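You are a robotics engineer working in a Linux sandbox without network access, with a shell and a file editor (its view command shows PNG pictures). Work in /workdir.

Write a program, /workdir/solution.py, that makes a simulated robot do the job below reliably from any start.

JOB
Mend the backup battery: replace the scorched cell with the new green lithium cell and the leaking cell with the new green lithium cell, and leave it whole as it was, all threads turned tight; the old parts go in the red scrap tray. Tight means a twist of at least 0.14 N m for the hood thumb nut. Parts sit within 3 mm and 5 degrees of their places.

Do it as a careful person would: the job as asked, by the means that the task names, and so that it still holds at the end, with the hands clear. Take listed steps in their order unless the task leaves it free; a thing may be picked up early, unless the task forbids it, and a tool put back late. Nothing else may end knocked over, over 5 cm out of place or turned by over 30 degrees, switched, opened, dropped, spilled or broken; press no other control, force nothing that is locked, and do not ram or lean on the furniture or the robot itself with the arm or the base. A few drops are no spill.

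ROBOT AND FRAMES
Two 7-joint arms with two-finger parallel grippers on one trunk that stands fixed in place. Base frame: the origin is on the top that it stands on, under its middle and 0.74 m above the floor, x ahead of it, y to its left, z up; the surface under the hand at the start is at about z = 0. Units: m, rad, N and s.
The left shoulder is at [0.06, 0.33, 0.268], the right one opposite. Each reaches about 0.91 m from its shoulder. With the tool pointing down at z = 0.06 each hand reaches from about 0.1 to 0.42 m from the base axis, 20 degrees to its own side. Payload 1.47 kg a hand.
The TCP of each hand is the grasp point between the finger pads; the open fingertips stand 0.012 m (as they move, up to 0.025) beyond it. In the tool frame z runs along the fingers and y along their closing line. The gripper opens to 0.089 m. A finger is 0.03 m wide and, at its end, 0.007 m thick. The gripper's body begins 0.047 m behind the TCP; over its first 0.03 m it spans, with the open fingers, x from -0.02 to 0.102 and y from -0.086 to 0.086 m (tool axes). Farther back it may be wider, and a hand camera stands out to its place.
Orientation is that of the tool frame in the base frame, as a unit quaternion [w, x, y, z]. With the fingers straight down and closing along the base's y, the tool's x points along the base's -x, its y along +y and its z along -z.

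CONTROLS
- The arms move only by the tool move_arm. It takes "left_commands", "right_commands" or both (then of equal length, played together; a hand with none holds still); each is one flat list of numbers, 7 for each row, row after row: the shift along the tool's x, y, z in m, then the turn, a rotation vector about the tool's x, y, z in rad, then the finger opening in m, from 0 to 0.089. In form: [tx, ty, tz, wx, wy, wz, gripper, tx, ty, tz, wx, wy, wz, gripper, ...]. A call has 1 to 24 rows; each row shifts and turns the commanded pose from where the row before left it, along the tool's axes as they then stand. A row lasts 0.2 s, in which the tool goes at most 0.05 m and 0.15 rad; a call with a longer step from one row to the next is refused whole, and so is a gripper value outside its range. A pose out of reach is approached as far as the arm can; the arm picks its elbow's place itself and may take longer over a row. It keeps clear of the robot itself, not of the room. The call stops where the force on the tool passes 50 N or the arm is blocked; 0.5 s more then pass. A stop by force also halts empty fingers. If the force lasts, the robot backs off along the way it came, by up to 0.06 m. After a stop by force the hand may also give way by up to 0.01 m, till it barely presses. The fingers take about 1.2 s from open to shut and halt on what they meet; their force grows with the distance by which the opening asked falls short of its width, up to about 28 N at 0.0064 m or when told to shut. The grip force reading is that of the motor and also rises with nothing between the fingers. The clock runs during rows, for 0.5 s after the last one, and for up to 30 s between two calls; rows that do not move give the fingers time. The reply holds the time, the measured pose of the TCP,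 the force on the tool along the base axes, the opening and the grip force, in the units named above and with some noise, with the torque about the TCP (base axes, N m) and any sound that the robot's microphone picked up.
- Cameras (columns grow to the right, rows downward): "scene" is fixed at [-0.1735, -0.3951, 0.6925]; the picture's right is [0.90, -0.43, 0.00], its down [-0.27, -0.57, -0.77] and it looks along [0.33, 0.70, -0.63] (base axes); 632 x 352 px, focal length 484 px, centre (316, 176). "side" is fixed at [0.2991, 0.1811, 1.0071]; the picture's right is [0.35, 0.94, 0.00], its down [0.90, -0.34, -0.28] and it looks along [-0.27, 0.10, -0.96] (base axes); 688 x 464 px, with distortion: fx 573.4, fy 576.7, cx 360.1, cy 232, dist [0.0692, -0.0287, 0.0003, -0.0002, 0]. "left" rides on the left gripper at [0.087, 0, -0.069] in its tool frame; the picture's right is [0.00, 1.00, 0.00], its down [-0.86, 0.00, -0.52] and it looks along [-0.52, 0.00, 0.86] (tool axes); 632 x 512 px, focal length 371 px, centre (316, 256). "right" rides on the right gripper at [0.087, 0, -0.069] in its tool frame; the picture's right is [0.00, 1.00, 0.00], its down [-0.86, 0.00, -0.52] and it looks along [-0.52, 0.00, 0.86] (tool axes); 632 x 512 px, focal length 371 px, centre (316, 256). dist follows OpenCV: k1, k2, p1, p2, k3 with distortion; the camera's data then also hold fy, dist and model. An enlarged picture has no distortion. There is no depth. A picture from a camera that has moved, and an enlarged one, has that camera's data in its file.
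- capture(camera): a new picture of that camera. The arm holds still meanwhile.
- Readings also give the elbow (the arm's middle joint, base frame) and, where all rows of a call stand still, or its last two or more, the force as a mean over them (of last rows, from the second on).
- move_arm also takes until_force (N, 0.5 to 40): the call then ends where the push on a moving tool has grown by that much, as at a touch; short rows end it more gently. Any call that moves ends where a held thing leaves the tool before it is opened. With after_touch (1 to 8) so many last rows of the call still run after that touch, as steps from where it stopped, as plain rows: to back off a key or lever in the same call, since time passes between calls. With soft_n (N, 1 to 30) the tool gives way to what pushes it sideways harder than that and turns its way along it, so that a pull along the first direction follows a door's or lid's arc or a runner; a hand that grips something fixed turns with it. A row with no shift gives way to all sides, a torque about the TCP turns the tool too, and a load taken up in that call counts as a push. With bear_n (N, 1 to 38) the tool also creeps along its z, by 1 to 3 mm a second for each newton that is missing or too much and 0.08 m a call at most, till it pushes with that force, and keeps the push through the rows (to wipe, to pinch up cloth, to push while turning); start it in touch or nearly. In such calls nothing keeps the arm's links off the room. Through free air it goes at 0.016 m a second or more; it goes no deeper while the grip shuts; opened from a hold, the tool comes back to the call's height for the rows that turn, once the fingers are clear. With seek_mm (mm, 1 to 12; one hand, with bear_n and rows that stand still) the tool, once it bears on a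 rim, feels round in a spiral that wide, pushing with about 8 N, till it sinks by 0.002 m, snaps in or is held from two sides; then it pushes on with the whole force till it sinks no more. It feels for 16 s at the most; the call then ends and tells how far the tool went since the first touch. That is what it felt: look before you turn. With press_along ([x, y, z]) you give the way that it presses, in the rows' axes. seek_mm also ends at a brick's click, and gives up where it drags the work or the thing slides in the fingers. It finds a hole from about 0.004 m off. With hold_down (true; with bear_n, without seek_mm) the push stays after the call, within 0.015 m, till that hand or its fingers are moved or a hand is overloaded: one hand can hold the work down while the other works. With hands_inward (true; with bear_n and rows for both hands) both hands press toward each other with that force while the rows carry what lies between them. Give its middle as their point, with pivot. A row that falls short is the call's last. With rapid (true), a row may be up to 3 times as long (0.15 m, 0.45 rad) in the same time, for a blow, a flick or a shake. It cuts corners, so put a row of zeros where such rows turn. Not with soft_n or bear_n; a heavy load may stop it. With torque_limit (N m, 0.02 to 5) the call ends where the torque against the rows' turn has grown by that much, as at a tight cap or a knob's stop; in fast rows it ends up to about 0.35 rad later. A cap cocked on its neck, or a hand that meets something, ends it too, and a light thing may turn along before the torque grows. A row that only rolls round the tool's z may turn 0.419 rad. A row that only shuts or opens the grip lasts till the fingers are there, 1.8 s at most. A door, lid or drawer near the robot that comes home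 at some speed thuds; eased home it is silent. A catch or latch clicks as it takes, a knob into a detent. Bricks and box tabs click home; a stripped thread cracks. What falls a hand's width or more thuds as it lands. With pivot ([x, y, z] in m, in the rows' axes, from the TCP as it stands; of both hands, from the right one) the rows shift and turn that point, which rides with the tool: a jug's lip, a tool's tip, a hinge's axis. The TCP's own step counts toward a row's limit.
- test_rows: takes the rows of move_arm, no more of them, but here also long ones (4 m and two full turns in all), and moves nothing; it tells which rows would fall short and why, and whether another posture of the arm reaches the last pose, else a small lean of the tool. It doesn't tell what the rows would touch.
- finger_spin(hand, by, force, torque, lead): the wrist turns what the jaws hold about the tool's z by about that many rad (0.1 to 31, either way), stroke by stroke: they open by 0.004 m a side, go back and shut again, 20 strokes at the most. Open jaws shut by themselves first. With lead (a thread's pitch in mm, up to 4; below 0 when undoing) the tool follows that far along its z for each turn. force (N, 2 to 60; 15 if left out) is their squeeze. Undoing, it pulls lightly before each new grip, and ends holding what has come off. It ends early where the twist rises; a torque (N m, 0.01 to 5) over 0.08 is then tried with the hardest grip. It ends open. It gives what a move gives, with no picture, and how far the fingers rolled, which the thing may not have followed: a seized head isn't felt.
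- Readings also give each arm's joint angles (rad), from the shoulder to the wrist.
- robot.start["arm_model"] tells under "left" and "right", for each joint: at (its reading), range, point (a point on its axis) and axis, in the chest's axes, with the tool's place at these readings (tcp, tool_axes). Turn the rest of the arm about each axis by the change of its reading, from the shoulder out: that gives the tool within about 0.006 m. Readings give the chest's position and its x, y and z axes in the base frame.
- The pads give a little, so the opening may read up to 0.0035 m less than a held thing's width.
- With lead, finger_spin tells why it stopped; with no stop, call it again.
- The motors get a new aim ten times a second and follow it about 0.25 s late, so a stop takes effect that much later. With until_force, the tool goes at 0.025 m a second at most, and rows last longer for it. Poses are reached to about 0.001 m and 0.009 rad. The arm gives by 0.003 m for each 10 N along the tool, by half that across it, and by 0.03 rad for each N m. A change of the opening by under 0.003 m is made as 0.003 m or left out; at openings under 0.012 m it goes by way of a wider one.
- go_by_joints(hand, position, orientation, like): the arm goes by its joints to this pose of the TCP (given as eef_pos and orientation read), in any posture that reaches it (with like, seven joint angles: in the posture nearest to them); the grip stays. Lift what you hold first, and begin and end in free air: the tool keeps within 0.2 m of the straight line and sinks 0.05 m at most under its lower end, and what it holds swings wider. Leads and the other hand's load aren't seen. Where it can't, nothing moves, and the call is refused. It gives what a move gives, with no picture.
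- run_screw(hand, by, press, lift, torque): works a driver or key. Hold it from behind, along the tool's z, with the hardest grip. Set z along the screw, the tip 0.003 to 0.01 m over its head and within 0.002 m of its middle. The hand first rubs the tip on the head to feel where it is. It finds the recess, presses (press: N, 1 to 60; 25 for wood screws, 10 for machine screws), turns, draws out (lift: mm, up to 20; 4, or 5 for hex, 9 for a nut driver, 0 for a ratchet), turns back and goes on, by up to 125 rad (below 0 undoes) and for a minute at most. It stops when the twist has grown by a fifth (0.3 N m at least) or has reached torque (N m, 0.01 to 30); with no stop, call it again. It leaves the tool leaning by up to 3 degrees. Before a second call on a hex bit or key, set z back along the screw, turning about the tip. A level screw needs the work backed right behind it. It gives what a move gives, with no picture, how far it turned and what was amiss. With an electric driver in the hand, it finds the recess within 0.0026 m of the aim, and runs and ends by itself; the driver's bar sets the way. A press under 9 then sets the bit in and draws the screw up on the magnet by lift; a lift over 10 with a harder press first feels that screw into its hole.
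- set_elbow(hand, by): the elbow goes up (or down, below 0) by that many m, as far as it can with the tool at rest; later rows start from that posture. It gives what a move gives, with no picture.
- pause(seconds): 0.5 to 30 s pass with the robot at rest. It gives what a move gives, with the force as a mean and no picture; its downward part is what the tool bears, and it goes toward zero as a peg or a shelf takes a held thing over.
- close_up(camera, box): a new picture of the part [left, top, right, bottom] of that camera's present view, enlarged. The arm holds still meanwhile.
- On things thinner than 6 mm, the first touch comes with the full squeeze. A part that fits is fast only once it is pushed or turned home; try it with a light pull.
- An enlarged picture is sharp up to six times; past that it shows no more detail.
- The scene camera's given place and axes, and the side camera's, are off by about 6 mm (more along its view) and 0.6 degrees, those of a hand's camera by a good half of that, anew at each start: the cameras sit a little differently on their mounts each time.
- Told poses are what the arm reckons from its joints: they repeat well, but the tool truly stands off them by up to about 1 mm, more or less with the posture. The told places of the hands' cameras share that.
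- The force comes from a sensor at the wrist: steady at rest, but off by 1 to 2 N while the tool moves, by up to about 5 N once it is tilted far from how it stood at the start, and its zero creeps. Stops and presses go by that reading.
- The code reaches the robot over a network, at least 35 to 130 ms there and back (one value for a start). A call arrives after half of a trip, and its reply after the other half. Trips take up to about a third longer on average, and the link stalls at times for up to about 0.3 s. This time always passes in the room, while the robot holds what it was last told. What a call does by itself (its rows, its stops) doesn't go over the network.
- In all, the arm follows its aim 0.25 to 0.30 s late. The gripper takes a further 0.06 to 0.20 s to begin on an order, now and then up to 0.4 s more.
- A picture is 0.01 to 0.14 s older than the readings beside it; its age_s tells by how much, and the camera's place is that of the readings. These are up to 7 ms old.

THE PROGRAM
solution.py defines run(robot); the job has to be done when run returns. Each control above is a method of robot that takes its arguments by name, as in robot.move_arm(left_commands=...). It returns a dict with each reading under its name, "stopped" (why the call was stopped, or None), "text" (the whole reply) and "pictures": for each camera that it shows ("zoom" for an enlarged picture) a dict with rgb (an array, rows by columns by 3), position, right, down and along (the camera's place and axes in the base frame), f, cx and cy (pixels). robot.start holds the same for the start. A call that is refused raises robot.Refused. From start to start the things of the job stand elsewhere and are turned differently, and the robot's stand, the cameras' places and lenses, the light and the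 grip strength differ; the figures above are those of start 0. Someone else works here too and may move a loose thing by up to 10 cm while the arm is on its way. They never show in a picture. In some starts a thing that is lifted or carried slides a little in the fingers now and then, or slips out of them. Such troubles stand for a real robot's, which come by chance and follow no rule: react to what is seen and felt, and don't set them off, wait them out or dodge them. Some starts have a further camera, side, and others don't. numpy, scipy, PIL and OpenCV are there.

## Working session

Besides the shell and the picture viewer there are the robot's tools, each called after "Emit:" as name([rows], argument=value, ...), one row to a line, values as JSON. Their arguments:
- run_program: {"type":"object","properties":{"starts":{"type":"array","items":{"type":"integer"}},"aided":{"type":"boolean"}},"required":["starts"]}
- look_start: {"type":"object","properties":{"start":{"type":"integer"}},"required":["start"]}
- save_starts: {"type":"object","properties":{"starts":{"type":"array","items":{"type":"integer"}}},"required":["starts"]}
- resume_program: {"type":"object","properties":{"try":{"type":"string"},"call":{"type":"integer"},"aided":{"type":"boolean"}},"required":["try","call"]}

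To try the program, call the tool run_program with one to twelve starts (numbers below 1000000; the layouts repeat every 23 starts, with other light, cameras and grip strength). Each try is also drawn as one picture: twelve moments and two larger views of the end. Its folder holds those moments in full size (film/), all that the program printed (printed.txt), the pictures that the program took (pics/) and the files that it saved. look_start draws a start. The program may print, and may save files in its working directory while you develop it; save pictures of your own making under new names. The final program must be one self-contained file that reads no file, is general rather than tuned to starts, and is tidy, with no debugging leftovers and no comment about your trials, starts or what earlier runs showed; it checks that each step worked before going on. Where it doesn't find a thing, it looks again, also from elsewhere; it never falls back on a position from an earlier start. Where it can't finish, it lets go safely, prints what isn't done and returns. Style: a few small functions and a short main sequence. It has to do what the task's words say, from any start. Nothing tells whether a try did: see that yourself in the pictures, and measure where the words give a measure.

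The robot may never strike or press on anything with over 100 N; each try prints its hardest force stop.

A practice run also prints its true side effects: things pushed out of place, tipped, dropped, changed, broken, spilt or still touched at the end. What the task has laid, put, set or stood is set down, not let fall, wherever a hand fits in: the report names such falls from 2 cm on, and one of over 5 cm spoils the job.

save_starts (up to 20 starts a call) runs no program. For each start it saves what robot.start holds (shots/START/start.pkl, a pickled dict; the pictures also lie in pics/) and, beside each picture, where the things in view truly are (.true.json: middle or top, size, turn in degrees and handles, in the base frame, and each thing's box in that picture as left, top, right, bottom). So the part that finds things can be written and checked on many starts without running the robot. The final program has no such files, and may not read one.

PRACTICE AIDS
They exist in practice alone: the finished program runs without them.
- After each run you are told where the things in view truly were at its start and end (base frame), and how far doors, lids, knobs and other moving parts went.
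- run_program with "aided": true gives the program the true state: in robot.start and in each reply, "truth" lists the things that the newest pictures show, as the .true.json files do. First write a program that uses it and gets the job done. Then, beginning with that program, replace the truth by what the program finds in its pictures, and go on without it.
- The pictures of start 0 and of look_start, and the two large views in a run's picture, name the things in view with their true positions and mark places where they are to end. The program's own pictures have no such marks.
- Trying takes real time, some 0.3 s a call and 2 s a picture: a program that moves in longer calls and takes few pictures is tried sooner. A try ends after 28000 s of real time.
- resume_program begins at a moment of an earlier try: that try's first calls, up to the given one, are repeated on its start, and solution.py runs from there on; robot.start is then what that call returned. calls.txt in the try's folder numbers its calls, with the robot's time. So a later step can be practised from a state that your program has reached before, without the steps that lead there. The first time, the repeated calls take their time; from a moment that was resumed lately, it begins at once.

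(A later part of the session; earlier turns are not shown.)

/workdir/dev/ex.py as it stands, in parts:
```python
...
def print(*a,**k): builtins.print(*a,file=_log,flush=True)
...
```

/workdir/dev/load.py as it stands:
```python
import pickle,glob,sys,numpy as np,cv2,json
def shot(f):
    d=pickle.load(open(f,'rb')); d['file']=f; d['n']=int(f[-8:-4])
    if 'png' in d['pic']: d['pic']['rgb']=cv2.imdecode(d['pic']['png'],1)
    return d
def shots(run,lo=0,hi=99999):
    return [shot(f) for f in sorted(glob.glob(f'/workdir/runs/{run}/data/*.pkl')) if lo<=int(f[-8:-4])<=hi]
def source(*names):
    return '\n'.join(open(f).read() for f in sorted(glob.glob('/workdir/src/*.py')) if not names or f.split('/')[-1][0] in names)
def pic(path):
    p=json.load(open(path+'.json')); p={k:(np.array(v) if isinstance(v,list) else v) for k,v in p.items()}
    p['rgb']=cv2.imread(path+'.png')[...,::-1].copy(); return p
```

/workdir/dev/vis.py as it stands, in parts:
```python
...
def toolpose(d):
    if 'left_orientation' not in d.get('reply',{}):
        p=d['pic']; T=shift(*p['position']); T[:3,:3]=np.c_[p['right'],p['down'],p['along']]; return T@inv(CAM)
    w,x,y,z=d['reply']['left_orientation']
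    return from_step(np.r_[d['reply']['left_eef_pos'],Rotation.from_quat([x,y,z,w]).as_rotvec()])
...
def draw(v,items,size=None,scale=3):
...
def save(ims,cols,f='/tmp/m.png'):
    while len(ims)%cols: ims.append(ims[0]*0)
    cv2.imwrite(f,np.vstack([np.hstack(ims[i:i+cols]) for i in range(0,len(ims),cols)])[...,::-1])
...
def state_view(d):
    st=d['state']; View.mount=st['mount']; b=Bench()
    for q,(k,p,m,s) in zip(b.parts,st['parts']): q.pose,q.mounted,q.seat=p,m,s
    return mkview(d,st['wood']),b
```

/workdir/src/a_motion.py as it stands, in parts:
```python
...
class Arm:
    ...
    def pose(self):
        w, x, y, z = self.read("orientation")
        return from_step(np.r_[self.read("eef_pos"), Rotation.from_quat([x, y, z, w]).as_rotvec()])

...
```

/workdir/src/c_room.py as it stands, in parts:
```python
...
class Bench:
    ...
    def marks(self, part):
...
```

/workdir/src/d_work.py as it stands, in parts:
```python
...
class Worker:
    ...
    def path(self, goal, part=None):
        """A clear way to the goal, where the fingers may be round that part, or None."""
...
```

```bash
cd /workdir && sed -n '/^#432 /,/^#442 /p' runs/027_start9/log.txt | cut -c1-330; echo ...; sed -n '/^#690 /,/^#715 /p' runs/027_start9/log.txt | cut -c1-200 | grep -v capture; echo; sed -n '/^#908 /,/^#925 /p' runs/027_start9/log.txt | cut -c1-230; for r in runs/027*; do echo $r; grep -B1 SLID $r/log.txt; done
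```

```text
#432 591/530 move l 18  p [0.2337, 0.3003, 0.1071] F [-0.5, -0.6, 0.3] Tz -0.01 w 0.0348 J [0.0, -1.1, 0.2, 3.2, 0.2, 1.1, 0.0] 
#433 capture
#435 594/531 move l 6  p [0.2347, 0.3995, 0.1075] F [0.2, -0.1, 0.6] Tz -0.01 w 0.0348 J [-0.4, -1.0, -0.0, 3.1, -0.0, 1.0, -0.4] 
#436 capture
confirm new cell 0.676 [0.4830 -0.0413 0.3599] [0.2342 0.3501 0.0646] -60.300
#437 595/532 move l 1  p [0.2348, 0.3996, 0.1075] F [-0.1, -0.1, 0.6] Tz 0.0 w 0.0348 J [-0.4, -1.0, -0.0, 3.1, -0.0, 1.0, -0.4] 
#440 596/533 move l 3  p [0.2349, 0.35, 0.1078] F [-0.5, 0.0, 1.0] Tz -0.02 w 0.0348 J [-0.3, -1.1, 0.3, 3.2, 0.3, 1.1, -0.3] 
#441 597/534 move l 4 {'until_force': 4} p [0.2346, 0.3502, 0.1053] F [-0.6, 0.0, 0.5] Tz 0.0 w 0.0348 J [-0.4, -1.2, 0.4, 3.2, 0.4, 1.1, -0.4]  left hand out of reach, approached as far as the arm can: row 1 (row 1: the arm would meet the robot's body; short by 0.008 m and 0.0 rad)
TROUBLE the arm stopped: out of reach 
===== mount new cell 1 @441
#442 598/534 move l 1  p [0.2347, 0.3502, 0.1053] F [-0.5, 0.0, 0.7] Tz 0.0 w 0.0508 J [-0.4, -1.2, 0.4, 3.2, 0.4, 1.1, -0.4] 
...
#690 904/708 move l 24  p [0.2497, 0.4266, 0.3799] F [0.1, -0.1, 0.5] Tz -0.01 w 0.0887 J [0.2, -1.0, -0.3, 2.3, -0.3, 1.8, -0.1] 
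#691 905/709 move l 2  p [0.2492, 0.4498, 0.3795] F [0.1, 0.6, 0.1] Tz -0.01 w 0.0887 J [0.2, -0.9, -0.4, 2.2, -0.3, 1.8, -0.1] 
in seat? hood 0.138 [-4.18 7.38 1.40]
in seat? board 0.081 [5.71 3.96 0.76]
in seat? nut 0.073 [-3.57 7.21 -5.91]
in seat? nut 0.078 [4.49 -6.25 -4.56]
in seat? new cell 0.181 [-2.65 6.96 -5.88]
confirm battery 0.566 [-0.1857 0.2321 -0.2512] [0.1618 0.1116 -0.0005] 74.464
confirm tray 0.764 [-0.1159 -0.1347 -0.2328] [0.2662 -0.0375 0.0257] 68.374
confirm holder 0.612 [-0.0861 -0.0041 -0.1636] [0.1659 0.3995 0.0185] -81.326
confirm hood 0.823 [-0.0440 0.0149 -0.4623] [0.3307 0.1352 0.0223] 74.581
confirm board 0.662 [-0.1872 0.0715 -0.3321] [0.3071 0.3280 0.0001] -128.333
confirm nut 0.675 [-0.1740 -0.1311 -0.2396] [0.1390 -0.0324 0.0131] 106.178
confirm nut 0.701 [0.0788 0.0114 -0.1037] [0.2705 0.1955 0.0130] 152.189
confirm new cell 0.538 [-0.3081 0.1720 0.2130] [0.2340 0.3501 0.0648] -60.300
confirm new cell 0.543 [-0.1881 -0.0225 -0.1893] [0.1872 0.4103 0.0705] 175.701
confirm old cell 0.616 [-0.0955 -0.2005 -0.4820] [0.2428 -0.0290 0.0684] 90.000
#692 912/716 move l 1  p [0.2491, 0.4497, 0.3794] F [0.1, 0.6, 0.3] Tz -0.01 w 0.0339 J [0.2, -0.9, -0.4, 2.2, -0.3, 1.8, -0.1] 
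#694 912/716 move l 1  p [0.2491, 0.4497, 0.3794] F [0.2, 0.6, 0.2] Tz -0.01 w 0.0339 J [0.2, -0.9, -0.4, 2.2, -0.3, 1.8, -0.1] 
#697 916/718 move l 13  p [0.2344, 0.3012, 0.1073] F [-0.1, 0.4, 0.3] Tz -0.01 w 0.0339 J [0.3, -1.1, -0.1, 3.2, -0.1, 1.1, 0.3] 
#700 918/719 move l 6  p [0.2354, 0.4004, 0.1085] F [0.0, 0.7, 0.7] Tz -0.01 w 0.0339 J [-0.1, -1.1, -0.4, 3.1, -0.4, 1.1, -0.1] 
confirm new cell 0.697 [0.0211 -0.0734 -0.4873] [0.2340 0.3501 0.0643] -60.300
#702 919/720 move l 1  p [0.2347, 0.4003, 0.1076] F [0.2, 0.5, 0.3] Tz -0.01 w 0.0339 J [-0.1, -1.1, -0.4, 3.1, -0.4, 1.1, -0.1] 
#705 920/720 move l 3  p [0.234, 0.3502, 0.1074] F [0.6, 0.4, -0.4] Tz -0.01 w 0.0339 J [0.1, -1.1, -0.3, 3.2, -0.3, 1.1, 0.1] 
#706 923/721 move l 5 {'until_force': 4} p [0.2341, 0.351, 0.068] F [0.1, 0.3, 0.4] Tz -0.01 w 0.0339 J [0.5, -1.3, -1.1, 3.2, -1.1, 1.3, 0.5] 
   arrived [0.11 -0.94 -0.70 -4.01 -1.99 -1.23]
   between 0.661
#708 924/723 move l 1  p [0.2341, 0.351, 0.068] F [0.1, 0.3, 0.3] Tz -0.01 w 0.018 J [0.5, -1.3, -1.1, 3.2, -1.1, 1.3, 0.5] 
#709 926/723 move l 2 {'until_force': 12} p [0.2339, 0.3506, 0.0797] F [0.0, 0.7, -0.4] Tz 0.0 w 0.018 J [0.5, -1.4, -1.0, 3.1, -1.0, 1.4, 0.5] 
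#712 930/726 move l 19  p [0.1179, 0.1392, 0.1556] F [0.2, 0.2, 0.2] Tz -0.01 w 0.018 J [1.8, -1.1, -0.5, 3.0, -0.5, 1.3, -0.1] 
#713 931/727 set_ l 0 {'by': 0.3} p [0.1186, 0.1388, 0.1563] F [-0.7, -0.1, 0.3] Tz -0.02 w 0.018 J [1.4, -1.0, -0.1, 3.0, -0.1, 1.2, -0.5] 
#716 933/729 move l 6  p [0.2145, 0.1129, 0.1547] F [0.3, 0.4, -0.4] Tz -0.01 w 0.018 J [1.3, -0.7, -0.3, 2.8, -0.2, 1.0, -0.7] 
confirm battery 0.638 [0.46 0.38 -1.09] [0.1622 0.1120 -0.0016] 74.365
   grip new cell 0.612 0.613 [2.14 0.58 -0.99] 0.010
#720 936/732 move l 3  p [0.166, 0.126, 0.1547] F [0.1, 0.4, -0.2] Tz 0.0 w 0.018 J [1.3, -0.8, -0.2, 2.9, -0.2, 1.1, -0.6] 
#721 938/733 move l 6 {'until_force': 4} p [0.1658, 0.1264, 0.1007] F [0.0, 0.0, 0.1] Tz -0.01 w 0.018 J [1.3, -0.7, -0.3, 3.0, -0.2, 0.8, -0.6] 
   arrived [0.04 0.44 -0.63 -3.99 -0.03 -4.70]
#722 940/734 move l 17 {'until_force': 4} p [0.1665, 0.1264, 0.0949] F [0.3, 0.4, -0.2] Tz -0.01 w 0.018 J [1.3, -0.7, -0.3, 3.0, -0.2, 0.8, -0.6] STOP stopped in row 5 (left hand): the force on the t
   lower True 17.829
#723 943/736 move l 14 {'until_force': 6} p [0.1669, 0.1263, 0.078] F [0.1, 0.0, 0.9] Tz -0.01 w 0.018 J [1.3, -0.6, -0.3, 3.0, -0.2, 0.7, -0.6] STOP stopped in row 11 (left hand): the force on the to
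   lower True 0.929
#724 944/737 move l 1  p [0.1669, 0.1263, 0.078] F [-0.2, 0.2, 0.2] Tz -0.01 w 0.0348 J [1.3, -0.6, -0.3, 3.0, -0.2, 0.7, -0.6] 
#725 946/738 move l 4 {'until_force': 12} p [0.1662, 0.1265, 0.1181] F [-0.3, 0.0, 0.2] Tz -0.01 w 0.0348 J [1.3, -0.8, -0.2, 3.0, -0.2, 0.9, -0.6] 
#727 948/738 move l 4  p [0.118, 0.1395, 0.117] F [-0.2, 0.1, 0.1] Tz -0.01 w 0.0348 J [1.4, -1.0, -0.1, 3.1, -0.1, 1.0, -0.5] 
#730 950/740 move l 5  p [0.2138, 0.113, 0.1173] F [-0.3, 0.3, -0.1] Tz -0.01 w 0.0348 J [1.3, -0.6, -0.4, 2.9, -0.3, 0.8, -0.7] 
confirm battery 0.576 [0.0376 0.0039 0.3579] [0.1622 0.1120 -0.0013] 74.739
confirm new cell 0.641 [-0.1852 -0.1832 -0.0808] [0.1660 0.1263 0.0736] 74.739
===== scrap old cell 0 @731
#732 951/741 move l 1  p [0.2138, 0.1129, 0.1174] F [-0.1, 0.2, 0.0] Tz -0.01 w 0.0348 J [1.3, -0.6, -0.4, 2.9, -0.3, 0.8, -0.7] 
#735 954/742 move l 8  p [0.1018, 0.0817, 0.2598] F [0.1, 0.3, -0.1] Tz -0.01 w 0.0348 J [1.4, -0.8, 0.0, 2.6, 0.0, 1.3, -0.4] 
#738 955/743 move l 5  p [0.1992, 0.0553, 0.2593] F [0.1, 0.5, -0.1] Tz -0.01 w 0.0348 J [1.3, -0.6, -0.2, 2.5, -0.1, 1.3, -0.6] 
confirm battery 0.774 [-0.3320 0.0863 -0.5930] [0.1619 0.1121 -0.0019] 74.585
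confirm old cell 0.632 [0.03 -0.05 0.83] [0.1500 0.0686 0.0740] 74.585
#740 957/745 move l 1  p [0.1989, 0.0554, 0.2595] F [0.1, 0.5, 0.0] Tz -0.01 w 0.0348 J [1.3, -0.6, -0.2, 2.5, -0.1, 1.3, -0.6] 
#743 958/745 move l 3  p [0.1499, 0.0682, 0.2597] F [-0.3, 0.2, 0.1] Tz -0.02 w 0.0348 J [1.4, -0.7, -0.1, 2.5, -0.1, 1.3, -0.5] 
#744 966/748 move l 19 {'until_force': 4} p [0.1499, 0.0683, 0.0771] F [0.3, 0.3, 0.4] Tz 0.0 w 0.0348 J [1.3, -0.4, -0.1, 2.9, -0.1, 0.6, -0.5] 
   arrived [0.35 -0.01 -0.14 -0.76 -5.61 -3.66]
   between 0.410
#746 968/750 move l 1  p [0.15, 0.0683, 0.0772] F [0.7, 0.2, 0.3] Tz 0.0 w 0.0183 J [1.3, -0.4, -0.1, 2.9, -0.1, 0.6, -0.5] 
#747 969/750 move l 3 {'until_force': 12} p [0.1498, 0.0682, 0.107] F [-0.2, 0.2, -0.1] Tz -0.01 w 0.0183 J [1.3, -0.5, -0.1, 2.9, -0.1, 0.8, -0.5] 
#750 973/753 move l 11  p [0.2157, -0.0811, 0.1497] F [-0.2, -0.1, -0.3] Tz -0.01 w 0.0183 J [1.2, -0.0, -0.0, 2.3, 0.0, 0.9, 0.2] 
#753 975/754 move l 6  p [0.3022, -0.0318, 0.1489] F [0.1, 0.2, -0.2] Tz -0.01 w 0.0183 J [1.1, -0.0, -0.1, 2.3, 0.0, 0.9, -0.1] 
confirm tray 0.782 [0.4772 0.4600 0.1966] [0.2667 -0.0370 0.0259] 68.405
   grip old cell 0.583 0.582 [-0.6502 0.6628 -0.4952] -0.010
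#758 977/757 move l 3  p [0.2593, -0.0558, 0.149] F [0.2, 0.2, -0.3] Tz -0.01 w 0.0183 J [1.1, -0.0, -0.0, 2.3, 0.0, 0.9, 0.0] 
#759 980/759 move l 7 {'until_force': 4} p [0.2592, -0.056, 0.0842] F [0.0, 0.0, -0.2] Tz -0.01 w 0.0183 J [1.1, 0.1, -0.0, 2.4, 0.0, 0.7, 0.0] 
   arrived [-0.07 0.30 0.04 -3.35 0.34 1.76]
#760 982/760 move l 11 {'until_force': 4} p [0.2593, -0.0559, 0.0713] F [-0.3, 0.2, 0.4] Tz -0.01 w 0.0183 J [1.1, 0.1, -0.0, 2.4, 0.0, 0.6, 0.0] STOP stopped in row 8 (left hand): the force on the to
   lower True -0.937
#761 983/760 move l 1  p [0.2593, -0.0559, 0.0712] F [-0.5, 0.2, 0.3] Tz -0.01 w 0.0339 J [1.1, 0.1, -0.0, 2.4, 0.0, 0.6, 0.0] 
#762 986/761 move l 5 {'until_force': 12} p [0.2595, -0.0562, 0.1115] F [0.2, 0.0, 0.0] Tz -0.02 w 0.0339 J [1.1, 0.1, -0.0, 2.3, 0.0, 0.7, 0.0] 
confirm old cell 0.723 [-0.1596 -0.5212 0.3530] [0.2590 -0.0561 0.0694] 120.000
#765 987/762 move l 4  p [0.2158, -0.0816, 0.1508] F [0.6, 0.4, 0.4] Tz 0.0 w 0.0339 J [1.2, 0.0, 0.0, 2.3, -0.0, 0.9, 0.2] 
#768 989/763 move l 5  p [0.3028, -0.0306, 0.1512] F [-0.2, 0.4, 0.5] Tz -0.02 w 0.0339 J [1.0, -0.0, -0.1, 2.3, -0.0, 0.9, -0.1] 
confirm tray 0.775 [0.1690 -0.2074 -0.0163] [0.2669 -0.0372 0.0259] 68.473
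confirm old cell 0.734 [-0.59 0.60 -1.04] [0.2584 -0.0555 0.0683] 120.000
===== mount new cell 0 @769
#770 990/764 move l 1  p [0.3024, -0.0309, 0.1512] F [-0.3, 0.1, 0.4] Tz -0.02 w 0.0339 J [1.0, -0.0, -0.1, 2.3, -0.0, 0.9, -0.1] 
   (10 tests failed; last: left hand would fall short: row 12 (row 12: joint 4, 7 at its end (1 is at the shoulder); short by 0.04 m and 0.0 rad; another posture of the arm reaches the la)
#782 992/768 move l 1  p [0.3024, -0.0309, 0.1512] F [-0.2, 0.3, 0.5] Tz -0.02 w 0.0339 J [1.0, -0.0, -0.1, 2.3, -0.0, 0.9, -0.1] 
   (10 tests failed; last: left hand would fall short: row 12 (row 12: joint 4, 7 at its end (1 is at the shoulder); short by 0.04 m and 0.0 rad; another posture of the arm reaches the la)
#795 999/774 move l 21  p [0.2128, 0.3677, 0.1137] F [0.3, 0.2, 0.6] Tz -0.02 w 0.0339 J [0.2, -1.4, -0.6, 3.2, -0.6, 1.4, 0.7] 
#796 1000/775 set_ l 0 {'by': 0.3} p [0.2131, 0.3676, 0.1133] F [0.1, -0.2, 0.7] Tz -0.01 w 0.0339 J [0.2, -1.4, -0.6, 3.2, -0.6, 1.4, 0.7] 
#799 1002/776 move l 6  p [0.1708, 0.4581, 0.1133] F [0.1, 0.4, 0.2] Tz 0.0 w 0.0339 J [-0.2, -1.5, -0.8, 3.1, -0.8, 1.5, 0.3] 
#800 1003/777 set_ l 0 {'by': 0.3} p [0.1704, 0.4577, 0.1136] F [0.0, 0.4, 0.1] Tz -0.02 w 0.0339 J [-0.6, -1.2, -0.4, 3.2, -0.4, 1.2, -0.1] 
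confirm new cell 0.726 [0.0554 -0.3542 -0.3443] [0.1872 0.4099 0.0702] 175.701
#802 1004/778 move l 1  p [0.1703, 0.458, 0.1136] F [-0.2, 0.3, 0.2] Tz -0.02 w 0.0339 J [-0.6, -1.2, -0.4, 3.2, -0.4, 1.2, -0.1] 
   (10 tests failed; last: left hand would fall short: row 8 (row 8: joint 4, 7 at its end (1 is at the shoulder); short by 0.041 m and 0.0 rad; another posture of the arm reaches the las)
#815 1007/780 move l 4  p [0.1925, 0.4124, 0.1136] F [-0.2, 0.2, 0.9] Tz 0.0 w 0.0339 J [-0.1, -1.5, -0.7, 3.2, -0.7, 1.5, 0.4] 
#816 1008/780 set_ l 0 {'by': 0.3} p [0.1922, 0.4125, 0.1137] F [-0.4, 0.2, 0.7] Tz -0.01 w 0.0339 J [-0.1, -1.5, -0.7, 3.2, -0.7, 1.4, 0.4] 
#817 1010/781 move l 5 {'until_force': 4} p [0.1931, 0.4132, 0.0735] F [0.6, 0.6, 0.6] Tz -0.01 w 0.0339 J [0.3, -2.0, -1.3, 3.2, -1.3, 2.0, 0.7] 
   arrived [0.71 -0.41 -0.32 -0.62 -6.29 0.82]
   between 0.663
#819 1012/782 move l 1  p [0.1933, 0.4133, 0.0734] F [0.1, 0.0, 0.3] Tz -0.01 w 0.018 J [0.3, -2.0, -1.3, 3.2, -1.3, 2.0, 0.7] 
#820 1013/783 move l 2 {'until_force': 12} p [0.1924, 0.4123, 0.0851] F [0.3, 0.2, -0.1] Tz -0.01 w 0.018 J [0.3, -2.0, -1.2, 3.1, -1.2, 2.0, 0.8] 
#823 1019/786 move l 24  p [0.0989, 0.0749, 0.2647] F [0.3, 0.5, 0.1] Tz -0.02 w 0.018 J [2.0, -0.9, -0.4, 2.6, -0.3, 1.4, -0.1] 
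#824 1019/787 move l 1  p [0.0998, 0.0749, 0.2646] F [0.4, 0.5, 0.5] Tz -0.01 w 0.018 J [2.0, -0.9, -0.4, 2.6, -0.3, 1.4, -0.1] 
#827 1021/788 move l 5  p [0.197, 0.0488, 0.2649] F [-0.1, 0.5, 0.2] Tz -0.01 w 0.018 J [1.9, -0.7, -0.6, 2.4, -0.4, 1.4, -0.3] 
#828 1023/789 set_ l 0 {'by': 0.3} p [0.1965, 0.0487, 0.2647] F [0.2, 0.6, 0.0] Tz -0.02 w 0.018 J [1.5, -0.6, -0.3, 2.4, -0.2, 1.3, -0.6] 
confirm battery 0.746 [0.2240 -0.3668 0.4504] [0.1621 0.1117 -0.0014] 74.389
   grip new cell 0.639 0.639 [1.30 0.45 -0.33] -0.010
#832 1025/791 move l 3  p [0.1474, 0.062, 0.2646] F [-0.2, 0.5, 0.1] Tz 0.0 w 0.018 J [1.5, -0.7, -0.2, 2.5, -0.1, 1.3, -0.5] 
#833 1032/795 move l 17 {'until_force': 4} p [0.1474, 0.062, 0.1001] F [-0.3, 0.3, 0.2] Tz -0.01 w 0.018 J [1.5, -0.4, -0.2, 2.9, -0.2, 0.7, -0.5] 
   arrived [-0.10 0.82 -0.30 -0.53 -2.12 2.93]
#834 1034/796 move l 17 {'until_force': 4} p [0.1481, 0.0615, 0.0943] F [0.7, 0.9, 0.7] Tz -0.02 w 0.018 J [1.5, -0.4, -0.2, 2.9, -0.2, 0.7, -0.5] STOP stopped in row 5 (left hand): the force on the t
   lower True 17.501
#835 1035/797 move l 14 {'until_force': 6} p [0.149, 0.0615, 0.0937] F [0.2, 0.6, 0.3] Tz -0.02 w 0.018 J [1.5, -0.4, -0.2, 2.9, -0.2, 0.7, -0.5] STOP stopped in row 3 (left hand): the force on the to
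   lower True 16.901
#836 1055/813 move l 3 {'bear_n': 5, 'seek_mm': 3} p [0.1426, 0.0622, 0.0773] F [-0.9, 0.2, 4.0] Tz 0.0 w 0.018 J [1.5, -0.4, -0.2, 2.9, -0.1, 0.6, -0.4]  the left tool went since the first touch: [-0
#837 1056/814 move l 6 {'until_force': 6} p [0.1425, 0.0621, 0.0773] F [0.1, -0.3, 1.1] Tz -0.02 w 0.018 J [1.5, -0.4, -0.2, 2.9, -0.1, 0.6, -0.4] STOP stopped in row 3 (left hand): the force on the t
   lower True 0.501
#838 1057/814 move l 1  p [0.1425, 0.0622, 0.0773] F [-0.4, 0.2, 0.6] Tz -0.02 w 0.0348 J [1.5, -0.4, -0.2, 2.9, -0.1, 0.6, -0.4] 
#839 1060/815 move l 4 {'until_force': 12} p [0.1428, 0.0629, 0.1175] F [0.0, 0.1, 0.3] Tz -0.01 w 0.0348 J [1.4, -0.5, -0.2, 2.8, -0.1, 0.8, -0.4] 
#841 1062/816 move l 6  p [0.1005, 0.0749, 0.2654] F [-0.1, 0.4, 0.3] Tz -0.02 w 0.0348 J [1.5, -0.8, -0.1, 2.6, -0.0, 1.4, -0.4] 
#844 1064/817 move l 6  p [0.1968, 0.0484, 0.2648] F [-0.1, -0.2, 0.4] Tz -0.01 w 0.0348 J [1.4, -0.6, -0.2, 2.4, -0.1, 1.3, -0.6] 
confirm battery 0.764 [-5.59 -0.91 0.15] [0.1565 0.1108 -0.0013] 71.528
confirm new cell 0.537 [-0.0662 0.1198 0.2774] [0.1422 0.0682 0.0740] 71.528
===== mount board 0 @845
#846 1065/819 move l 1  p [0.1966, 0.0484, 0.2646] F [0.1, -0.1, 0.2] Tz -0.01 w 0.0377 J [1.4, -0.6, -0.2, 2.4, -0.1, 1.3, -0.6] 
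#848 1066/819 move l 1  p [0.1965, 0.0484, 0.2646] F [0.0, -0.2, 0.2] Tz -0.01 w 0.0377 J [1.4, -0.6, -0.2, 2.4, -0.1, 1.3, -0.6] 
#852 1072/821 move l 24  p [0.341, 0.287, 0.2644] F [-0.1, 0.0, 0.4] Tz -0.02 w 0.0377 J [0.5, -0.7, -0.2, 2.5, -0.2, 1.3, 1.1] 
#853 1074/822 move l 6  p [0.3466, 0.2968, 0.0675] F [-0.1, 0.4, 0.4] Tz -0.01 w 0.0377 J [0.4, -0.3, -0.3, 2.9, -0.2, 0.6, 1.1] 
#856 1076/824 move l 5  p [0.2682, 0.3592, 0.0672] F [0.2, 0.3, 0.3] Tz -0.02 w 0.0377 J [0.1, -0.7, -0.4, 3.1, -0.4, 0.7, 1.0] 
confirm board 0.813 [0.42 -0.30 1.03] [0.3075 0.3277 0.0011] -128.347
#858 1077/825 move l 1  p [0.2682, 0.3592, 0.0671] F [0.1, 0.4, 0.6] Tz -0.01 w 0.0377 J [0.1, -0.7, -0.4, 3.1, -0.4, 0.7, 1.0] 
#862 1078/825 move l 3  p [0.3082, 0.3274, 0.0669] F [-0.1, 0.4, 0.7] Tz -0.01 w 0.0377 J [0.3, -0.5, -0.4, 3.0, -0.3, 0.6, 1.1] 
#863 1080/826 move l 4 {'until_force': 4} p [0.3072, 0.3288, 0.029] F [0.2, 0.1, 0.4] Tz -0.01 w 0.0377 J [0.3, -0.3, -0.4, 3.0, -0.3, 0.4, 1.1] 
   arrived [0.64 -0.89 -0.37 0.00 0.00 3.73]
   between 0.720
#865 1082/827 move l 1  p [0.3072, 0.3287, 0.0292] F [0.1, 0.4, 0.7] Tz -0.02 w 0.022 J [0.3, -0.3, -0.4, 3.0, -0.3, 0.4, 1.1] 
#866 1083/828 move l 2 {'until_force': 12} p [0.3076, 0.3282, 0.0413] F [-0.3, 0.4, -0.2] Tz -0.01 w 0.022 J [0.3, -0.4, -0.4, 3.0, -0.3, 0.5, 1.1] 
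< truncated lines 144-492 >
...0.2959 0.2684 0.0228] 138.813
#1325 1711/1213 move l 1  p [0.2962, 0.2693, 0.0669] F [-0.4, 0.6, 0.3] Tz 0.0 w 0.0887 J [0.3, -0.5, 0.0, 3.0, 0.0, 0.6, -0.5] 
#1327 1717/1215 move l 24  p [0.274, 0.4569, 0.3402] F [-0.8, 0.3, 0.5] Tz -0.01 w 0.0887 J [-0.5, -0.8, -0.0, 2.4, -0.0, 1.6, 0.7] 
#1328 1719/1216 move l 7  p [0.265, 0.5343, 0.341] F [-0.2, 0.9, -0.2] Tz -0.01 w 0.0887 J [-0.7, -0.6, -0.0, 2.3, -0.0, 1.5, 1.2] 
#1331 1722/1218 move l 12  p [0.3059, 0.2887, 0.34] F [-0.6, 0.8, 0.2] Tz -0.01 w 0.0887 J [-0.4, -0.9, 0.3, 2.4, 0.3, 1.6, 1.3] 
#1334 1726/1220 move l 12  p [0.2882, 0.0591, 0.34] F [-0.4, 0.8, 0.0] Tz 0.0 w 0.0887 J [-0.3, -0.7, 0.8, 2.1, 0.5, 1.6, 1.5] 
#1335 1727/1220 set_ l 0 {'by': 0.3} p [0.2885, 0.0595, 0.3401] F [-0.4, 0.7, 0.1] Tz -0.01 w 0.0887 J [0.3, -0.5, 0.5, 2.1, 0.2, 1.5, 1.8] 
#1338 1730/1222 move l 12  p [0.3053, -0.1621, 0.3395] F [-0.4, 0.7, -0.1] Tz -0.01 w 0.0887 J [0.5, 0.3, 0.7, 1.4, -0.2, 1.5, 1.2] 
#1339 1731/1222 set_ l 0 {'by': 0.3} p [0.3053, -0.1622, 0.3396] F [-0.5, 0.6, -0.5] Tz -0.01 w 0.0887 J [0.5, 0.3, 0.7, 1.4, -0.2, 1.5, 1.2] 
#1342 1734/1224 move l 10  p [0.402, 0.0123, 0.3402] F [-0.5, 1.0, 0.2] Tz 0.0 w 0.0887 J [0.2, -0.0, 0.6, 1.8, 0.0, 1.4, 0.6] 
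#1343 1735/1224 set_ l 0 {'by': 0.3} p [0.402, 0.0124, 0.3402] F [-0.3, 0.8, 0.2] Tz 0.0 w 0.0887 J [0.2, -0.0, 0.6, 1.8, 0.0, 1.4, 0.6] 
#1346 1737/1225 move l 8  p [0.4465, 0.2737, 0.3406] F [-0.5, 0.8, 0.3] Tz -0.01 w 0.0887 J [-0.1, -0.3, 0.2, 2.0, 0.0, 1.4, 0.2] 
#1349 1740/1227 move l 12  p [0.3481, 0.498, 0.3402] F [-0.1, 0.4, 0.0] Tz -0.01 w 0.0887 J [-0.2, -0.5, -0.2, 2.2, -0.1, 1.5, -0.5] 
#1352 1744/1229 move l 14  p [0.2863, 0.3569, 0.3401] F [-0.6, 0.7, 0.6] Tz -0.01 w 0.0887 J [0.2, -0.9, -0.2, 2.4, -0.1, 1.6, -1.4] 
#1355 1747/1230 move l 12  p [0.2734, 0.1161, 0.3395] F [-0.3, 0.9, -0.2] Tz -0.01 w 0.0887 J [0.4, -0.6, 0.3, 2.3, 0.2, 1.5, -1.0] 
#1358 1751/1232 move l 12  p [0.2548, -0.1177, 0.3399] F [-0.5, 1.0, 0.2] Tz -0.01 w 0.0887 J [0.5, 0.0, 0.7, 1.7, -0.0, 1.4, -0.5] 
#1359 1752/1232 set_ l 0 {'by': 0.3} p [0.2551, -0.1173, 0.3399] F [-0.4, 1.0, 0.0] Tz -0.01 w 0.0887 J [0.5, 0.0, 0.7, 1.7, -0.0, 1.4, -0.5] 
#1361 1757/1234 move l 24  p [0.2504, 0.4275, 0.3793] F [-0.5, 0.6, -0.6] Tz 0.01 w 0.0887 J [-0.2, -0.9, -0.1, 2.3, -0.1, 1.7, -0.4] 
#1362 1758/1235 move l 2  p [0.2502, 0.4505, 0.3798] F [-0.2, 0.6, 0.2] Tz 0.0 w 0.0887 J [-0.2, -0.8, -0.2, 2.3, -0.1, 1.7, -0.4] 
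in seat? hood 0.102 [-1.90 1.10 -4.82]
in seat? nut 0.113 [3.85 -2.15 -6.00]
in seat? nut 0.127 [4.76 -4.67 -6.00]
confirm battery 0.523 [0.0499 -0.0451 0.1784] [0.1563 0.1101 -0.0002] 71.423
confirm tray 0.736 [0.0058 -0.0579 -0.2355] [0.2664 -0.0376 0.0256] 68.262
confirm holder 0.710 [-0.0450 -0.0971 -0.2065] [0.1659 0.3996 0.0182] -81.298
confirm hood 0.819 [-0.5014 -0.1159 -0.0042] [0.2954 0.2683 0.0228] 138.812
confirm nut 0.677 [-0.0235 0.0479 0.0604] [0.1392 -0.0324 0.0135] 106.178
confirm nut 0.705 [-0.2557 -0.0054 -0.0187] [0.2703 0.1954 0.0130] 152.189
confirm old cell 0.455 [0.0879 -0.0619 0.1506] [0.2579 -0.0556 0.0687] 120.000
confirm old cell 0.582 [-0.0468 0.1848 0.1462] [0.2426 -0.0289 0.0687] 90.000
#1363 1764/1241 move l 1  p [0.2502, 0.4503, 0.3797] F [-0.3, 0.7, 0.2] Tz 0.0 w 0.0679 J [-0.2, -0.8, -0.2, 2.3, -0.1, 1.7, -0.4] 
#1365 1765/1241 move l 1  p [0.2502, 0.4503, 0.3797] F [-0.2, 0.7, 0.1] Tz 0.0 w 0.0679 J [-0.2, -0.8, -0.2, 2.3, -0.1, 1.7, -0.4] 
#1369 1769/1243 move l 15  p [0.2615, 0.2312, 0.1196] F [-0.8, 1.4, 0.0] Tz 0.0 w 0.0679 J [0.2, -0.8, 0.3, 3.0, 0.3, 1.0, -0.5] 
#1372 1771/1244 move l 5  p [0.3285, 0.306, 0.1197] F [-0.6, 0.9, 0.4] Tz -0.01 w 0.0679 J [-0.1, -0.6, 0.2, 2.9, 0.1, 0.8, -0.7] 
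confirm hood 0.850 [0.4800 0.3900 -0.2612] [0.2959 0.2687 0.0226] 138.832
#1374 1772/1245 move l 1  p [0.3284, 0.3058, 0.1198] F [-0.6, 0.7, 0.3] Tz -0.01 w 0.0679 J [-0.1, -0.6, 0.2, 2.9, 0.1, 0.8, -0.7] 
#1378 1773/1246 move l 3  p [0.2958, 0.2687, 0.1202] F [-0.4, 0.9, 0.3] Tz -0.01 w 0.0679 J [0.0, -0.7, 0.2, 3.0, 0.2, 0.9, -0.6] 
#1379 1778/1247 move l 10 {'until_force': 4} p [0.2957, 0.2688, 0.0282] F [-0.5, 1.2, 0.1] Tz 0.0 w 0.0679 J [0.0, -0.3, 0.3, 3.0, 0.2, 0.4, -0.6] 
   arrived [-0.24 0.02 -0.63 -4.45 -0.47 5.35]
   between 0.816
#1381 1780/1249 move l 1  p [0.2957, 0.2688, 0.0284] F [-0.7, 0.5, 0.7] Tz 0.0 w 0.0519 J [0.0, -0.3, 0.3, 3.0, 0.2, 0.4, -0.6] 
#1382 1781/1250 move l 2 {'until_force': 12} p [0.2961, 0.2682, 0.04] F [-0.4, 1.4, 0.2] Tz -0.01 w 0.0519 J [0.1, -0.4, 0.3, 3.0, 0.2, 0.5, -0.6] 
#1385 1786/1252 move l 19  p [0.0713, 0.1384, 0.3407] F [-0.6, 0.8, -0.2] Tz -0.01 w 0.0519 J [0.6, -1.2, 0.4, 2.4, 0.4, 1.8, -1.0] 
#1388 1788/1254 move l 6  p [0.2421, 0.0808, 0.3411] F [0.2, 1.0, -0.4] Tz -0.01 w 0.0519 J [0.4, -0.6, 0.4, 2.2, 0.2, 1.5, -1.2] 
confirm battery 0.105 [-7.86 -4.40 -1.99] [0.1485 0.1057 -0.0022] 72.000
TROUBLE the battery is not where it should be 
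===== mount hood 7 @1389
#1390 1790/1257 move l 1  p [0.2417, 0.0809, 0.3413] F [0.2, 0.9, -0.5] Tz -0.01 w 0.0519 J [0.4, -0.6, 0.4, 2.2, 0.2, 1.5, -1.2] 
#1391 1792/1258 move l 4 {'until_force': 12} p [0.2419, 0.0814, 0.3762] F [-0.4, 1.2, -0.5] Tz -0.01 w 0.0519 J [0.4, -0.6, 0.4, 2.1, 0.2, 1.6, -1.2] 
   grip hood 0.751 0.748 [0.59 0.60 0.97] 0.000
#1395 1796/1261 move l 12  p [0.2964, 0.2677, 0.3751] F [-0.4, 0.4, -0.8] Tz -0.01 w 0.0519 J [-0.0, -0.8, 0.2, 2.3, 0.1, 1.7, -0.6] 
   grip hood 0.777 0.777 [0.1399 0.3261 -0.4030] -0.004
#1398 1797/1263 move l 2  p [0.2965, 0.2679, 0.3759] F [0.0, 0.8, -0.7] Tz 0.0 w 0.0519 J [-0.0, -0.8, 0.2, 2.2, 0.1, 1.7, -0.6] 
#1399 1807/1269 move l 24 {'until_force': 4} p [0.2958, 0.2676, 0.1401] F [-0.3, 1.1, -0.5] Tz 0.0 w 0.0519 J [0.0, -0.8, 0.2, 2.9, 0.2, 1.0, -0.6] 
#1400 1812/1271 move l 10 {'until_force': 4} p [0.2954, 0.2678, 0.0427] F [-0.4, 1.3, -0.4] Tz -0.01 w 0.0519 J [0.0, -0.4, 0.3, 3.0, 0.2, 0.5, -0.6] 
   arrived [-0.08 0.56 -1.87 -1.18 2.56 5.46]
#1401 1814/1273 move l 12 {'until_force': 4} p [0.2954, 0.2677, 0.0286] F [-0.4, 0.7, 0.1] Tz 0.0 w 0.0519 J [0.0, -0.3, 0.3, 3.0, 0.2, 0.4, -0.6] STOP stopped in row 9 (left hand): the force on the t
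   lower True -0.227
#1402 1816/1273 move l 1  p [0.2954, 0.2677, 0.0285] F [-0.5, 0.8, 0.0] Tz 0.0 w 0.0679 J [0.0, -0.3, 0.3, 3.0, 0.2, 0.4, -0.6] 
#1403 1818/1274 move l 4 {'until_force': 12} p [0.296, 0.2677, 0.0685] F [-0.4, 1.0, -0.2] Tz -0.01 w 0.0679 J [0.0, -0.5, 0.3, 3.0, 0.2, 0.6, -0.6] 
confirm hood 0.856 [-0.2056 -0.3297 -0.2960] [0.2954 0.2672 0.0227] 138.845
#1405 1819/1275 move l 1  p [0.2959, 0.2677, 0.0683] F [-0.4, 1.0, -0.3] Tz -0.01 w 0.0887 J [0.0, -0.5, 0.3, 3.0, 0.2, 0.6, -0.6] 
#1407 1825/1278 move l 24  p [0.2651, 0.4516, 0.3401] F [-0.4, 0.9, -0.1] Tz -0.01 w 0.0887 J [-0.7, -0.8, 0.1, 2.4, 0.1, 1.6, 0.6] 
#1408 1827/1279 move l 7  p [0.2525, 0.528, 0.3403] F [-0.4, 0.9, 0.2] Tz -0.01 w 0.0887 J [-1.0, -0.7, 0.1, 2.3, 0.1, 1.5, 1.1] 
#1411 1829/1280 move l 8  p [0.2955, 0.2732, 0.3393] F [-0.4, 0.9, 0.4] Tz -0.01 w 0.0887 J [-0.7, -1.0, 0.5, 2.3, 0.4, 1.7, 1.2] 
#1414 1831/1281 move l 7  p [0.2839, 0.0626, 0.3396] F [-0.7, 0.5, 0.4] Tz 0.0 w 0.0887 J [-0.5, -0.9, 0.9, 2.1, 0.7, 1.7, 1.3] 
#1415 1833/1282 set_ l 0 {'by': 0.3} p [0.2841, 0.063, 0.3395] F [-0.7, 0.9, 0.2] Tz -0.01 w 0.0887 J [0.7, -0.5, 0.2, 2.1, 0.1, 1.4, 1.9] 
#1418 1837/1284 move l 12  p [0.3116, -0.1497, 0.3393] F [0.0, 1.0, 0.1] Tz 0.0 w 0.0887 J [0.8, 0.2, 0.3, 1.4, -0.1, 1.5, 1.3] 
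#1421 1839/1285 move l 10  p [0.3957, 0.0215, 0.34] F [-0.2, 0.9, -0.1] Tz 0.0 w 0.0887 J [0.6, -0.1, 0.2, 1.8, 0.0, 1.4, 0.7] 
#1424 1843/1287 move l 12  p [0.4605, 0.2525, 0.3402] F [-0.4, 1.3, 0.4] Tz -0.01 w 0.0887 J [0.4, -0.2, -0.2, 2.0, -0.0, 1.4, 0.2] 
#1427 1846/1289 move l 14  p [0.3508, 0.5073, 0.3399] F [-0.2, 0.9, 0.4] Tz -0.01 w 0.0887 J [0.2, -0.6, -0.6, 2.2, -0.3, 1.5, -0.4] 
#1428 1847/1289 set_ l 0 {'by': 0.3} p [0.3511, 0.507, 0.3397] F [-0.6, 1.1, 0.1] Tz -0.01 w 0.0887 J [0.1, -0.5, -0.5, 2.2, -0.2, 1.5, -0.5] 
#1431 1851/1291 move l 13  p [0.2847, 0.3472, 0.3402] F [-0.4, 1.1, 0.3] Tz -0.01 w 0.0887 J [0.4, -0.9, -0.3, 2.4, -0.2, 1.7, -1.1] 
#1434 1853/1292 move l 7  p [0.2927, 0.1298, 0.34] F [-0.9, 1.0, 0.2] Tz -0.01 w 0.0887 J [0.6, -0.6, 0.1, 2.2, 0.0, 1.5, -0.8] 
#1437 1856/1294 move l 8  p [0.2561, -0.1336, 0.3399] F [0.1, 0.9, 0.3] Tz -0.01 w 0.0887 J [0.8, 0.1, 0.4, 1.6, -0.0, 1.4, -0.3] 
#1439 1861/1296 move l 24  p [0.2494, 0.4265, 0.3805] F [-0.2, 1.4, -0.2] Tz -0.01 w 0.0887 J [0.1, -0.9, -0.3, 2.3, -0.2, 1.8, -0.2] 
#1440 1862/1296 move l 2  p [0.249, 0.4506, 0.38] F [-0.4, 1.3, 0.1] Tz 0.0 w 0.0887 J [0.1, -0.9, -0.3, 2.3, -0.3, 1.8, -0.2] 
in seat? hood 0.106 [-1.67 2.67 -6.00]
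in seat? nut 0.114 [5.59 -1.73 -6.00]
in seat? nut 0.130 [4.94 -3.27 -6.00]
confirm battery 0.513 [-0.0819 0.2481 -0.1388] [0.1563 0.1104 -0.0003] 71.334
confirm tray 0.733 [-0.2324 0.0583 0.2066] [0.2662 -0.0375 0.0258] 68.352
confirm holder 0.705 [0.1872 -0.0059 0.4831] [0.1661 0.3996 0.0186] -81.289
confirm hood 0.821 [-0.4029 -0.3132 0.1412] [0.2950 0.2669 0.0228] 138.797
confirm nut 0.680 [-0.2054 0.0044 -0.1008] [0.1390 -0.0324 0.0134] 106.178
confirm nut 0.704 [0.0443 0.0095 -0.0484] [0.2704 0.1954 0.0130] 152.189
confirm old cell 0.462 [-0.1727 0.1170 -0.1504] [0.2578 -0.0555 0.0686] 120.000
confirm old cell 0.577 [-0.1382 -0.0646 -0.1762] [0.2425 -0.0290 0.0685] 90.000
#1441 1868/1303 move l 1  p [0.2494, 0.4503, 0.38] F [-0.4, 1.1, -0.1] Tz -0.01 w 0.0679 J [0.1, -0.9, -0.3, 2.3, -0.3, 1.8, -0.2] 
#1443 1869/1304 move l 1  p [0.2494, 0.4503, 0.38] F [-0.4, 1.3, 0.1] Tz 0.0 w 0.0679 J [0.1, -0.9, -0.3, 2.3, -0.3, 1.8, -0.2] 
#1447 1874/1306 move l 16  p [0.2619, 0.2288, 0.1054] F [-0.6, 1.3, 0.2] Tz 0.0 w 0.0679 J [0.4, -0.7, 0.1, 3.0, 0.1, 0.9, -0.3] 
#1450 1876/1307 move l 5  p [0.3286, 0.3054, 0.1031] F [-0.1, 0.9, -0.4] Tz 0.0 w 0.0679 J [0.2, -0.5, -0.1, 2.9, -0.1, 0.7, -0.6] 
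confirm hood 0.837 [0.70 0.03 -0.14] [0.2957 0.2669 0.0227] 138.878
#1452 1877/1308 move l 1  p [0.3285, 0.3051, 0.1032] F [-0.2, 0.9, -0.3] Tz 0.0 w 0.0679 J [0.2, -0.5, -0.1, 2.9, -0.1, 0.7, -0.6] 
#1456 1878/1309 move l 3  p [0.2955, 0.2669, 0.1043] F [-0.2, 0.9, -0.2] Tz -0.01 w 0.0679 J [0.3, -0.6, -0.0, 3.0, -0.0, 0.8, -0.4] 
#1457 1882/1310 move l 8 {'until_force': 4} p [0.2955, 0.2668, 0.0276] F [-0.4, 1.1, 0.1] Tz 0.0 w 0.0679 J [0.3, -0.3, -0.0, 3.0, -0.0, 0.4, -0.4] 
   arrived [-0.05 0.19 0.11 1.87 -0.70 -0.18]
   between 0.830
#1459 1884/1312 move l 1  p [0.2954, 0.2668, 0.0274] F [-0.2, 1.2, 0.3] Tz -0.01 w 0.0519 J [0.3, -0.3, -0.0, 3.0, -0.0, 0.4, -0.4] 
#1460 1885/1313 move l 2 {'until_force': 12} p [0.2954, 0.2662, 0.0399] F [-0.3, 0.6, -0.6] Tz -0.01 w 0.0519 J [0.3, -0.3, -0.0, 3.0, -0.0, 0.5, -0.4] 
#1463 1890/1315 move l 19  p [0.0717, 0.1412, 0.3392] F [0.2, 0.7, -0.2] Tz 0.0 w 0.0519 J [0.9, -1.1, 0.3, 2.4, 0.3, 1.7, -0.8] 
#1466 1892/1317 move l 6  p [0.2426, 0.0824, 0.3389] F [-0.7, 1.1, -0.1] Tz 0.0 w 0.0519 J [0.8, -0.6, 0.1, 2.2, 0.1, 1.5, -1.0] 
confirm battery 0.104 [-6.75 -4.73 0.72] [0.1495 0.1056 0.0004] 71.388
TROUBLE the battery is not where it should be 
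#1468 1894/1319 move l 1  p [0.242, 0.082, 0.3396] F [-0.5, 1.0, 0.1] Tz 0.0 w 0.0519 J [0.8, -0.6, 0.1, 2.2, 0.1, 1.5, -1.0] 
#1469 1896/1320 move l 4 {'until_force': 12} p [0.242, 0.0819, 0.3741] F [-0.4, 0.9, -1.0] Tz -0.01 w 0.0519 J [0.8, -0.6, 0.1, 2.1, 0.1, 1.6, -1.0] 
   grip hood 0.746 0.746 [-0.0047 0.5099 0.1569] -0.002
#1473 1900/1324 move l 12  p [0.2956, 0.2689, 0.3749] F [-0.3, 1.0, -0.4] Tz 0.0 w 0.0519 J [0.3, -0.8, -0.0, 2.3, -0.0, 1.7, -0.4] 
   grip hood 0.482 0.795 [-0.08 0.25 5.65] -0.005
   SLID [-0.08 0.25 5.65]
#1476 1901/1325 move l 2  p [0.2956, 0.2685, 0.3748] F [-0.4, 0.6, -0.4] Tz 0.0 w 0.0519 J [0.3, -0.8, -0.0, 2.3, -0.0, 1.7, -0.4] 
#1477 1912/1331 move l 24 {'until_force': 4} p [0.297, 0.2676, 0.1348] F [-0.2, 1.0, -0.6] Tz 0.0 w 0.0519 J [0.3, -0.7, -0.0, 2.9, -0.0, 0.9, -0.4] 
#1478 1916/1334 move l 9 {'until_force': 4} p [0.2971, 0.2672, 0.0442] F [-0.6, 1.0, -0.7] Tz 0.0 w 0.0519 J [0.3, -0.4, -0.1, 3.0, -0.0, 0.5, -0.4] 
   arrived [1.45 0.13 1.14 2.59 -3.85 -4.72]
#1479 1918/1335 move l 11 {'until_force': 4} p [0.2982, 0.2672, 0.0326] F [-0.3, 1.0, 0.0] Tz -0.01 w 0.0519 J [0.3, -0.3, -0.1, 3.0, -0.0, 0.4, -0.4] STOP stopped in row 8 (left hand): the force on t
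   lower True -0.737
#1480 1919/1336 move l 1  p [0.2982, 0.2672, 0.0326] F [-0.3, 1.0, 0.0] Tz -0.01 w 0.0679 J [0.3, -0.3, -0.1, 3.0, -0.0, 0.4, -0.4] 
#1481 1922/1336 move l 5 {'until_force': 12} p [0.2972, 0.2671, 0.0722] F [-0.8, 1.2, 0.1] Tz -0.01 w 0.0679 J [0.3, -0.5, -0.1, 3.0, -0.0, 0.6, -0.4] 
confirm hood 0.860 [-0.6788 -0.3062 -0.2388] [0.2974 0.2667 0.0228] 139.022
#1483 1924/1338 move l 6  p [0.2968, 0.2681, 0.3399] F [-1.0, 1.1, 0.2] Tz 0.0 w 0.0679 J [0.3, -0.8, -0.0, 2.4, -0.0, 1.6, -0.4] 

#908 1139/861 move l 24 {'until_force': 4} p [0.3309, 0.1354, 0.0463] F [-0.4, 0.0, 0.3] Tz -0.01 w 0.0679 J [1.4, -0.1, -0.8, 2.7, -0.1, 0.5, -1.1] 
#909 1141/862 move l 2 {'until_force': 4} p [0.3306, 0.1354, 0.0266] F [-0.6, 0.3, 0.5] Tz -0.01 w 0.0679 J [1.4, 0.0, -0.8, 2.7, 0.0, 0.4, -1.2] 
   arrived [0.20 0.38 0.40 -2.04 5.99 -2.73]
#910 capture
   between 0.832
#911 1143/863 move l 1  p [0.3305, 0.1356, 0.0266] F [-0.3, 0.2, 0.9] Tz 0.0 w 0.0519 J [1.4, 0.0, -0.8, 2.7, 0.0, 0.4, -1.2] 
#912 1144/864 move l 2 {'until_force': 12} p [0.3304, 0.136, 0.0385] F [-0.5, 0.5, 0.2] Tz -0.02 w 0.0519 J [1.4, -0.1, -0.8, 2.7, -0.1, 0.4, -1.2] 
#915 1148/866 move l 14  p [0.0708, 0.1389, 0.3392] F [-0.3, -0.3, 0.3] Tz -0.01 w 0.0519 J [1.4, -1.0, 0.0, 2.5, 0.0, 1.7, -0.5] 
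#916 capture
#918 1150/869 move l 10  p [0.2423, 0.0811, 0.3388] F [-0.3, 0.1, 0.1] Tz -0.01 w 0.0519 J [1.3, -0.6, -0.3, 2.2, -0.2, 1.5, -0.8] 
#919 capture
confirm battery 0.066 [-4.45 9.96 1.99] [0.1522 0.1206 -0.0000] 76.773
TROUBLE the battery is not where it should be 
===== mount hood 1 @919
#920 1152/870 move l 1  p [0.242, 0.0812, 0.3388] F [-0.2, 0.3, 0.2] Tz -0.01 w 0.0519 J [1.3, -0.6, -0.3, 2.2, -0.2, 1.5, -0.8] 
#921 1154/871 move l 4 {'until_force': 12} p [0.2423, 0.0806, 0.373] F [-0.4, 0.2, 0.1] Tz -0.02 w 0.0519 J [1.4, -0.6, -0.3, 2.1, -0.2, 1.6, -0.8] 
#922 capture
   grip hood 0.571 0.672 [-0.20 0.22 2.26] -0.057
   SLID [-0.20 0.22 2.26]
#925 1158/875 move l 12  p [0.2965, 0.2679, 0.3734] F [-0.5, 0.2, 0.0] Tz -0.01 w 0.0519 J [0.9, -0.9, -0.3, 2.3, -0.3, 1.7, -0.1] 
runs/027_start11
runs/027_start12
   grip new cell 0.421 0.650 [-0.39 -0.39 12.10] -0.010
   SLID [5.80 -0.39 6.90]
runs/027_start13
runs/027_start3
runs/027_start7
runs/027_start9
   grip hood 0.571 0.672 [-0.20 0.22 2.26] -0.057
   SLID [-0.20 0.22 2.26]
--
   grip hood 0.632 0.745 [-0.23 0.09 4.22] 0.054
   SLID [-0.23 0.09 4.22]
--
   grip hood 0.452 0.509 [4.30 -0.33 -2.25] -0.037
   SLID [4.30 -0.33 -2.25]
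--
   grip hood 0.538 0.636 [14.08 -0.65 5.02] 0.074
   SLID [14.08 -0.65 5.02]
--
   grip hood 0.482 0.795 [-0.08 0.25 5.65] -0.005
   SLID [-0.08 0.25 5.65]
```

```bash
cd /workdir/dev && cat > /tmp/r1.py <<'E'
import sys; sys.path.insert(0,'/workdir/dev')
from vis import *
ims=[]
for d in shots('027_start9',913,920)[:2]:
    v,b=state_view(d); ims.append(draw(v,[(b.marks(b.battery),b.battery.pose)],scale=1))
for run,lo in (('027_start3',601),('027_start11',771)):
    d=shots(run,lo,lo+2)[0]; v,b=state_view(d); p=b.board if run[-1]=='3' else min(b.nuts,key=lambda n:norm(n.pose[:3,3]-toolpose(d)[:3,3]))
    ims.append(draw(v,[(p.marks,p.pose)],scale=1))
    print([ (t['name'],t['centre']) for t in d['truth'] if 'centre' in t and ('nut' in t['name'] or 'board' in t['name'])],p.pose[:3,3])
save(ims,2)
E
python3 /tmp/r1.py
```

```text
[('red contact board', [0.214, 0.588, 0.008]), ('hood thumb nut', [0.297, 0.413, 0.007]), ('hood thumb nut', [0.32, 0.112, 0.007])] [2.48172378e-01 5.43827415e-01 5.00000000e-04]
[('red contact board', [0.249, 0.173, 0.083]), ('hood thumb nut', [0.346, 0.273, 0.007]), ('hood thumb nut', [0.271, 0.102, 0.1])] [0.29645635 0.3041747  0.01301594]
```

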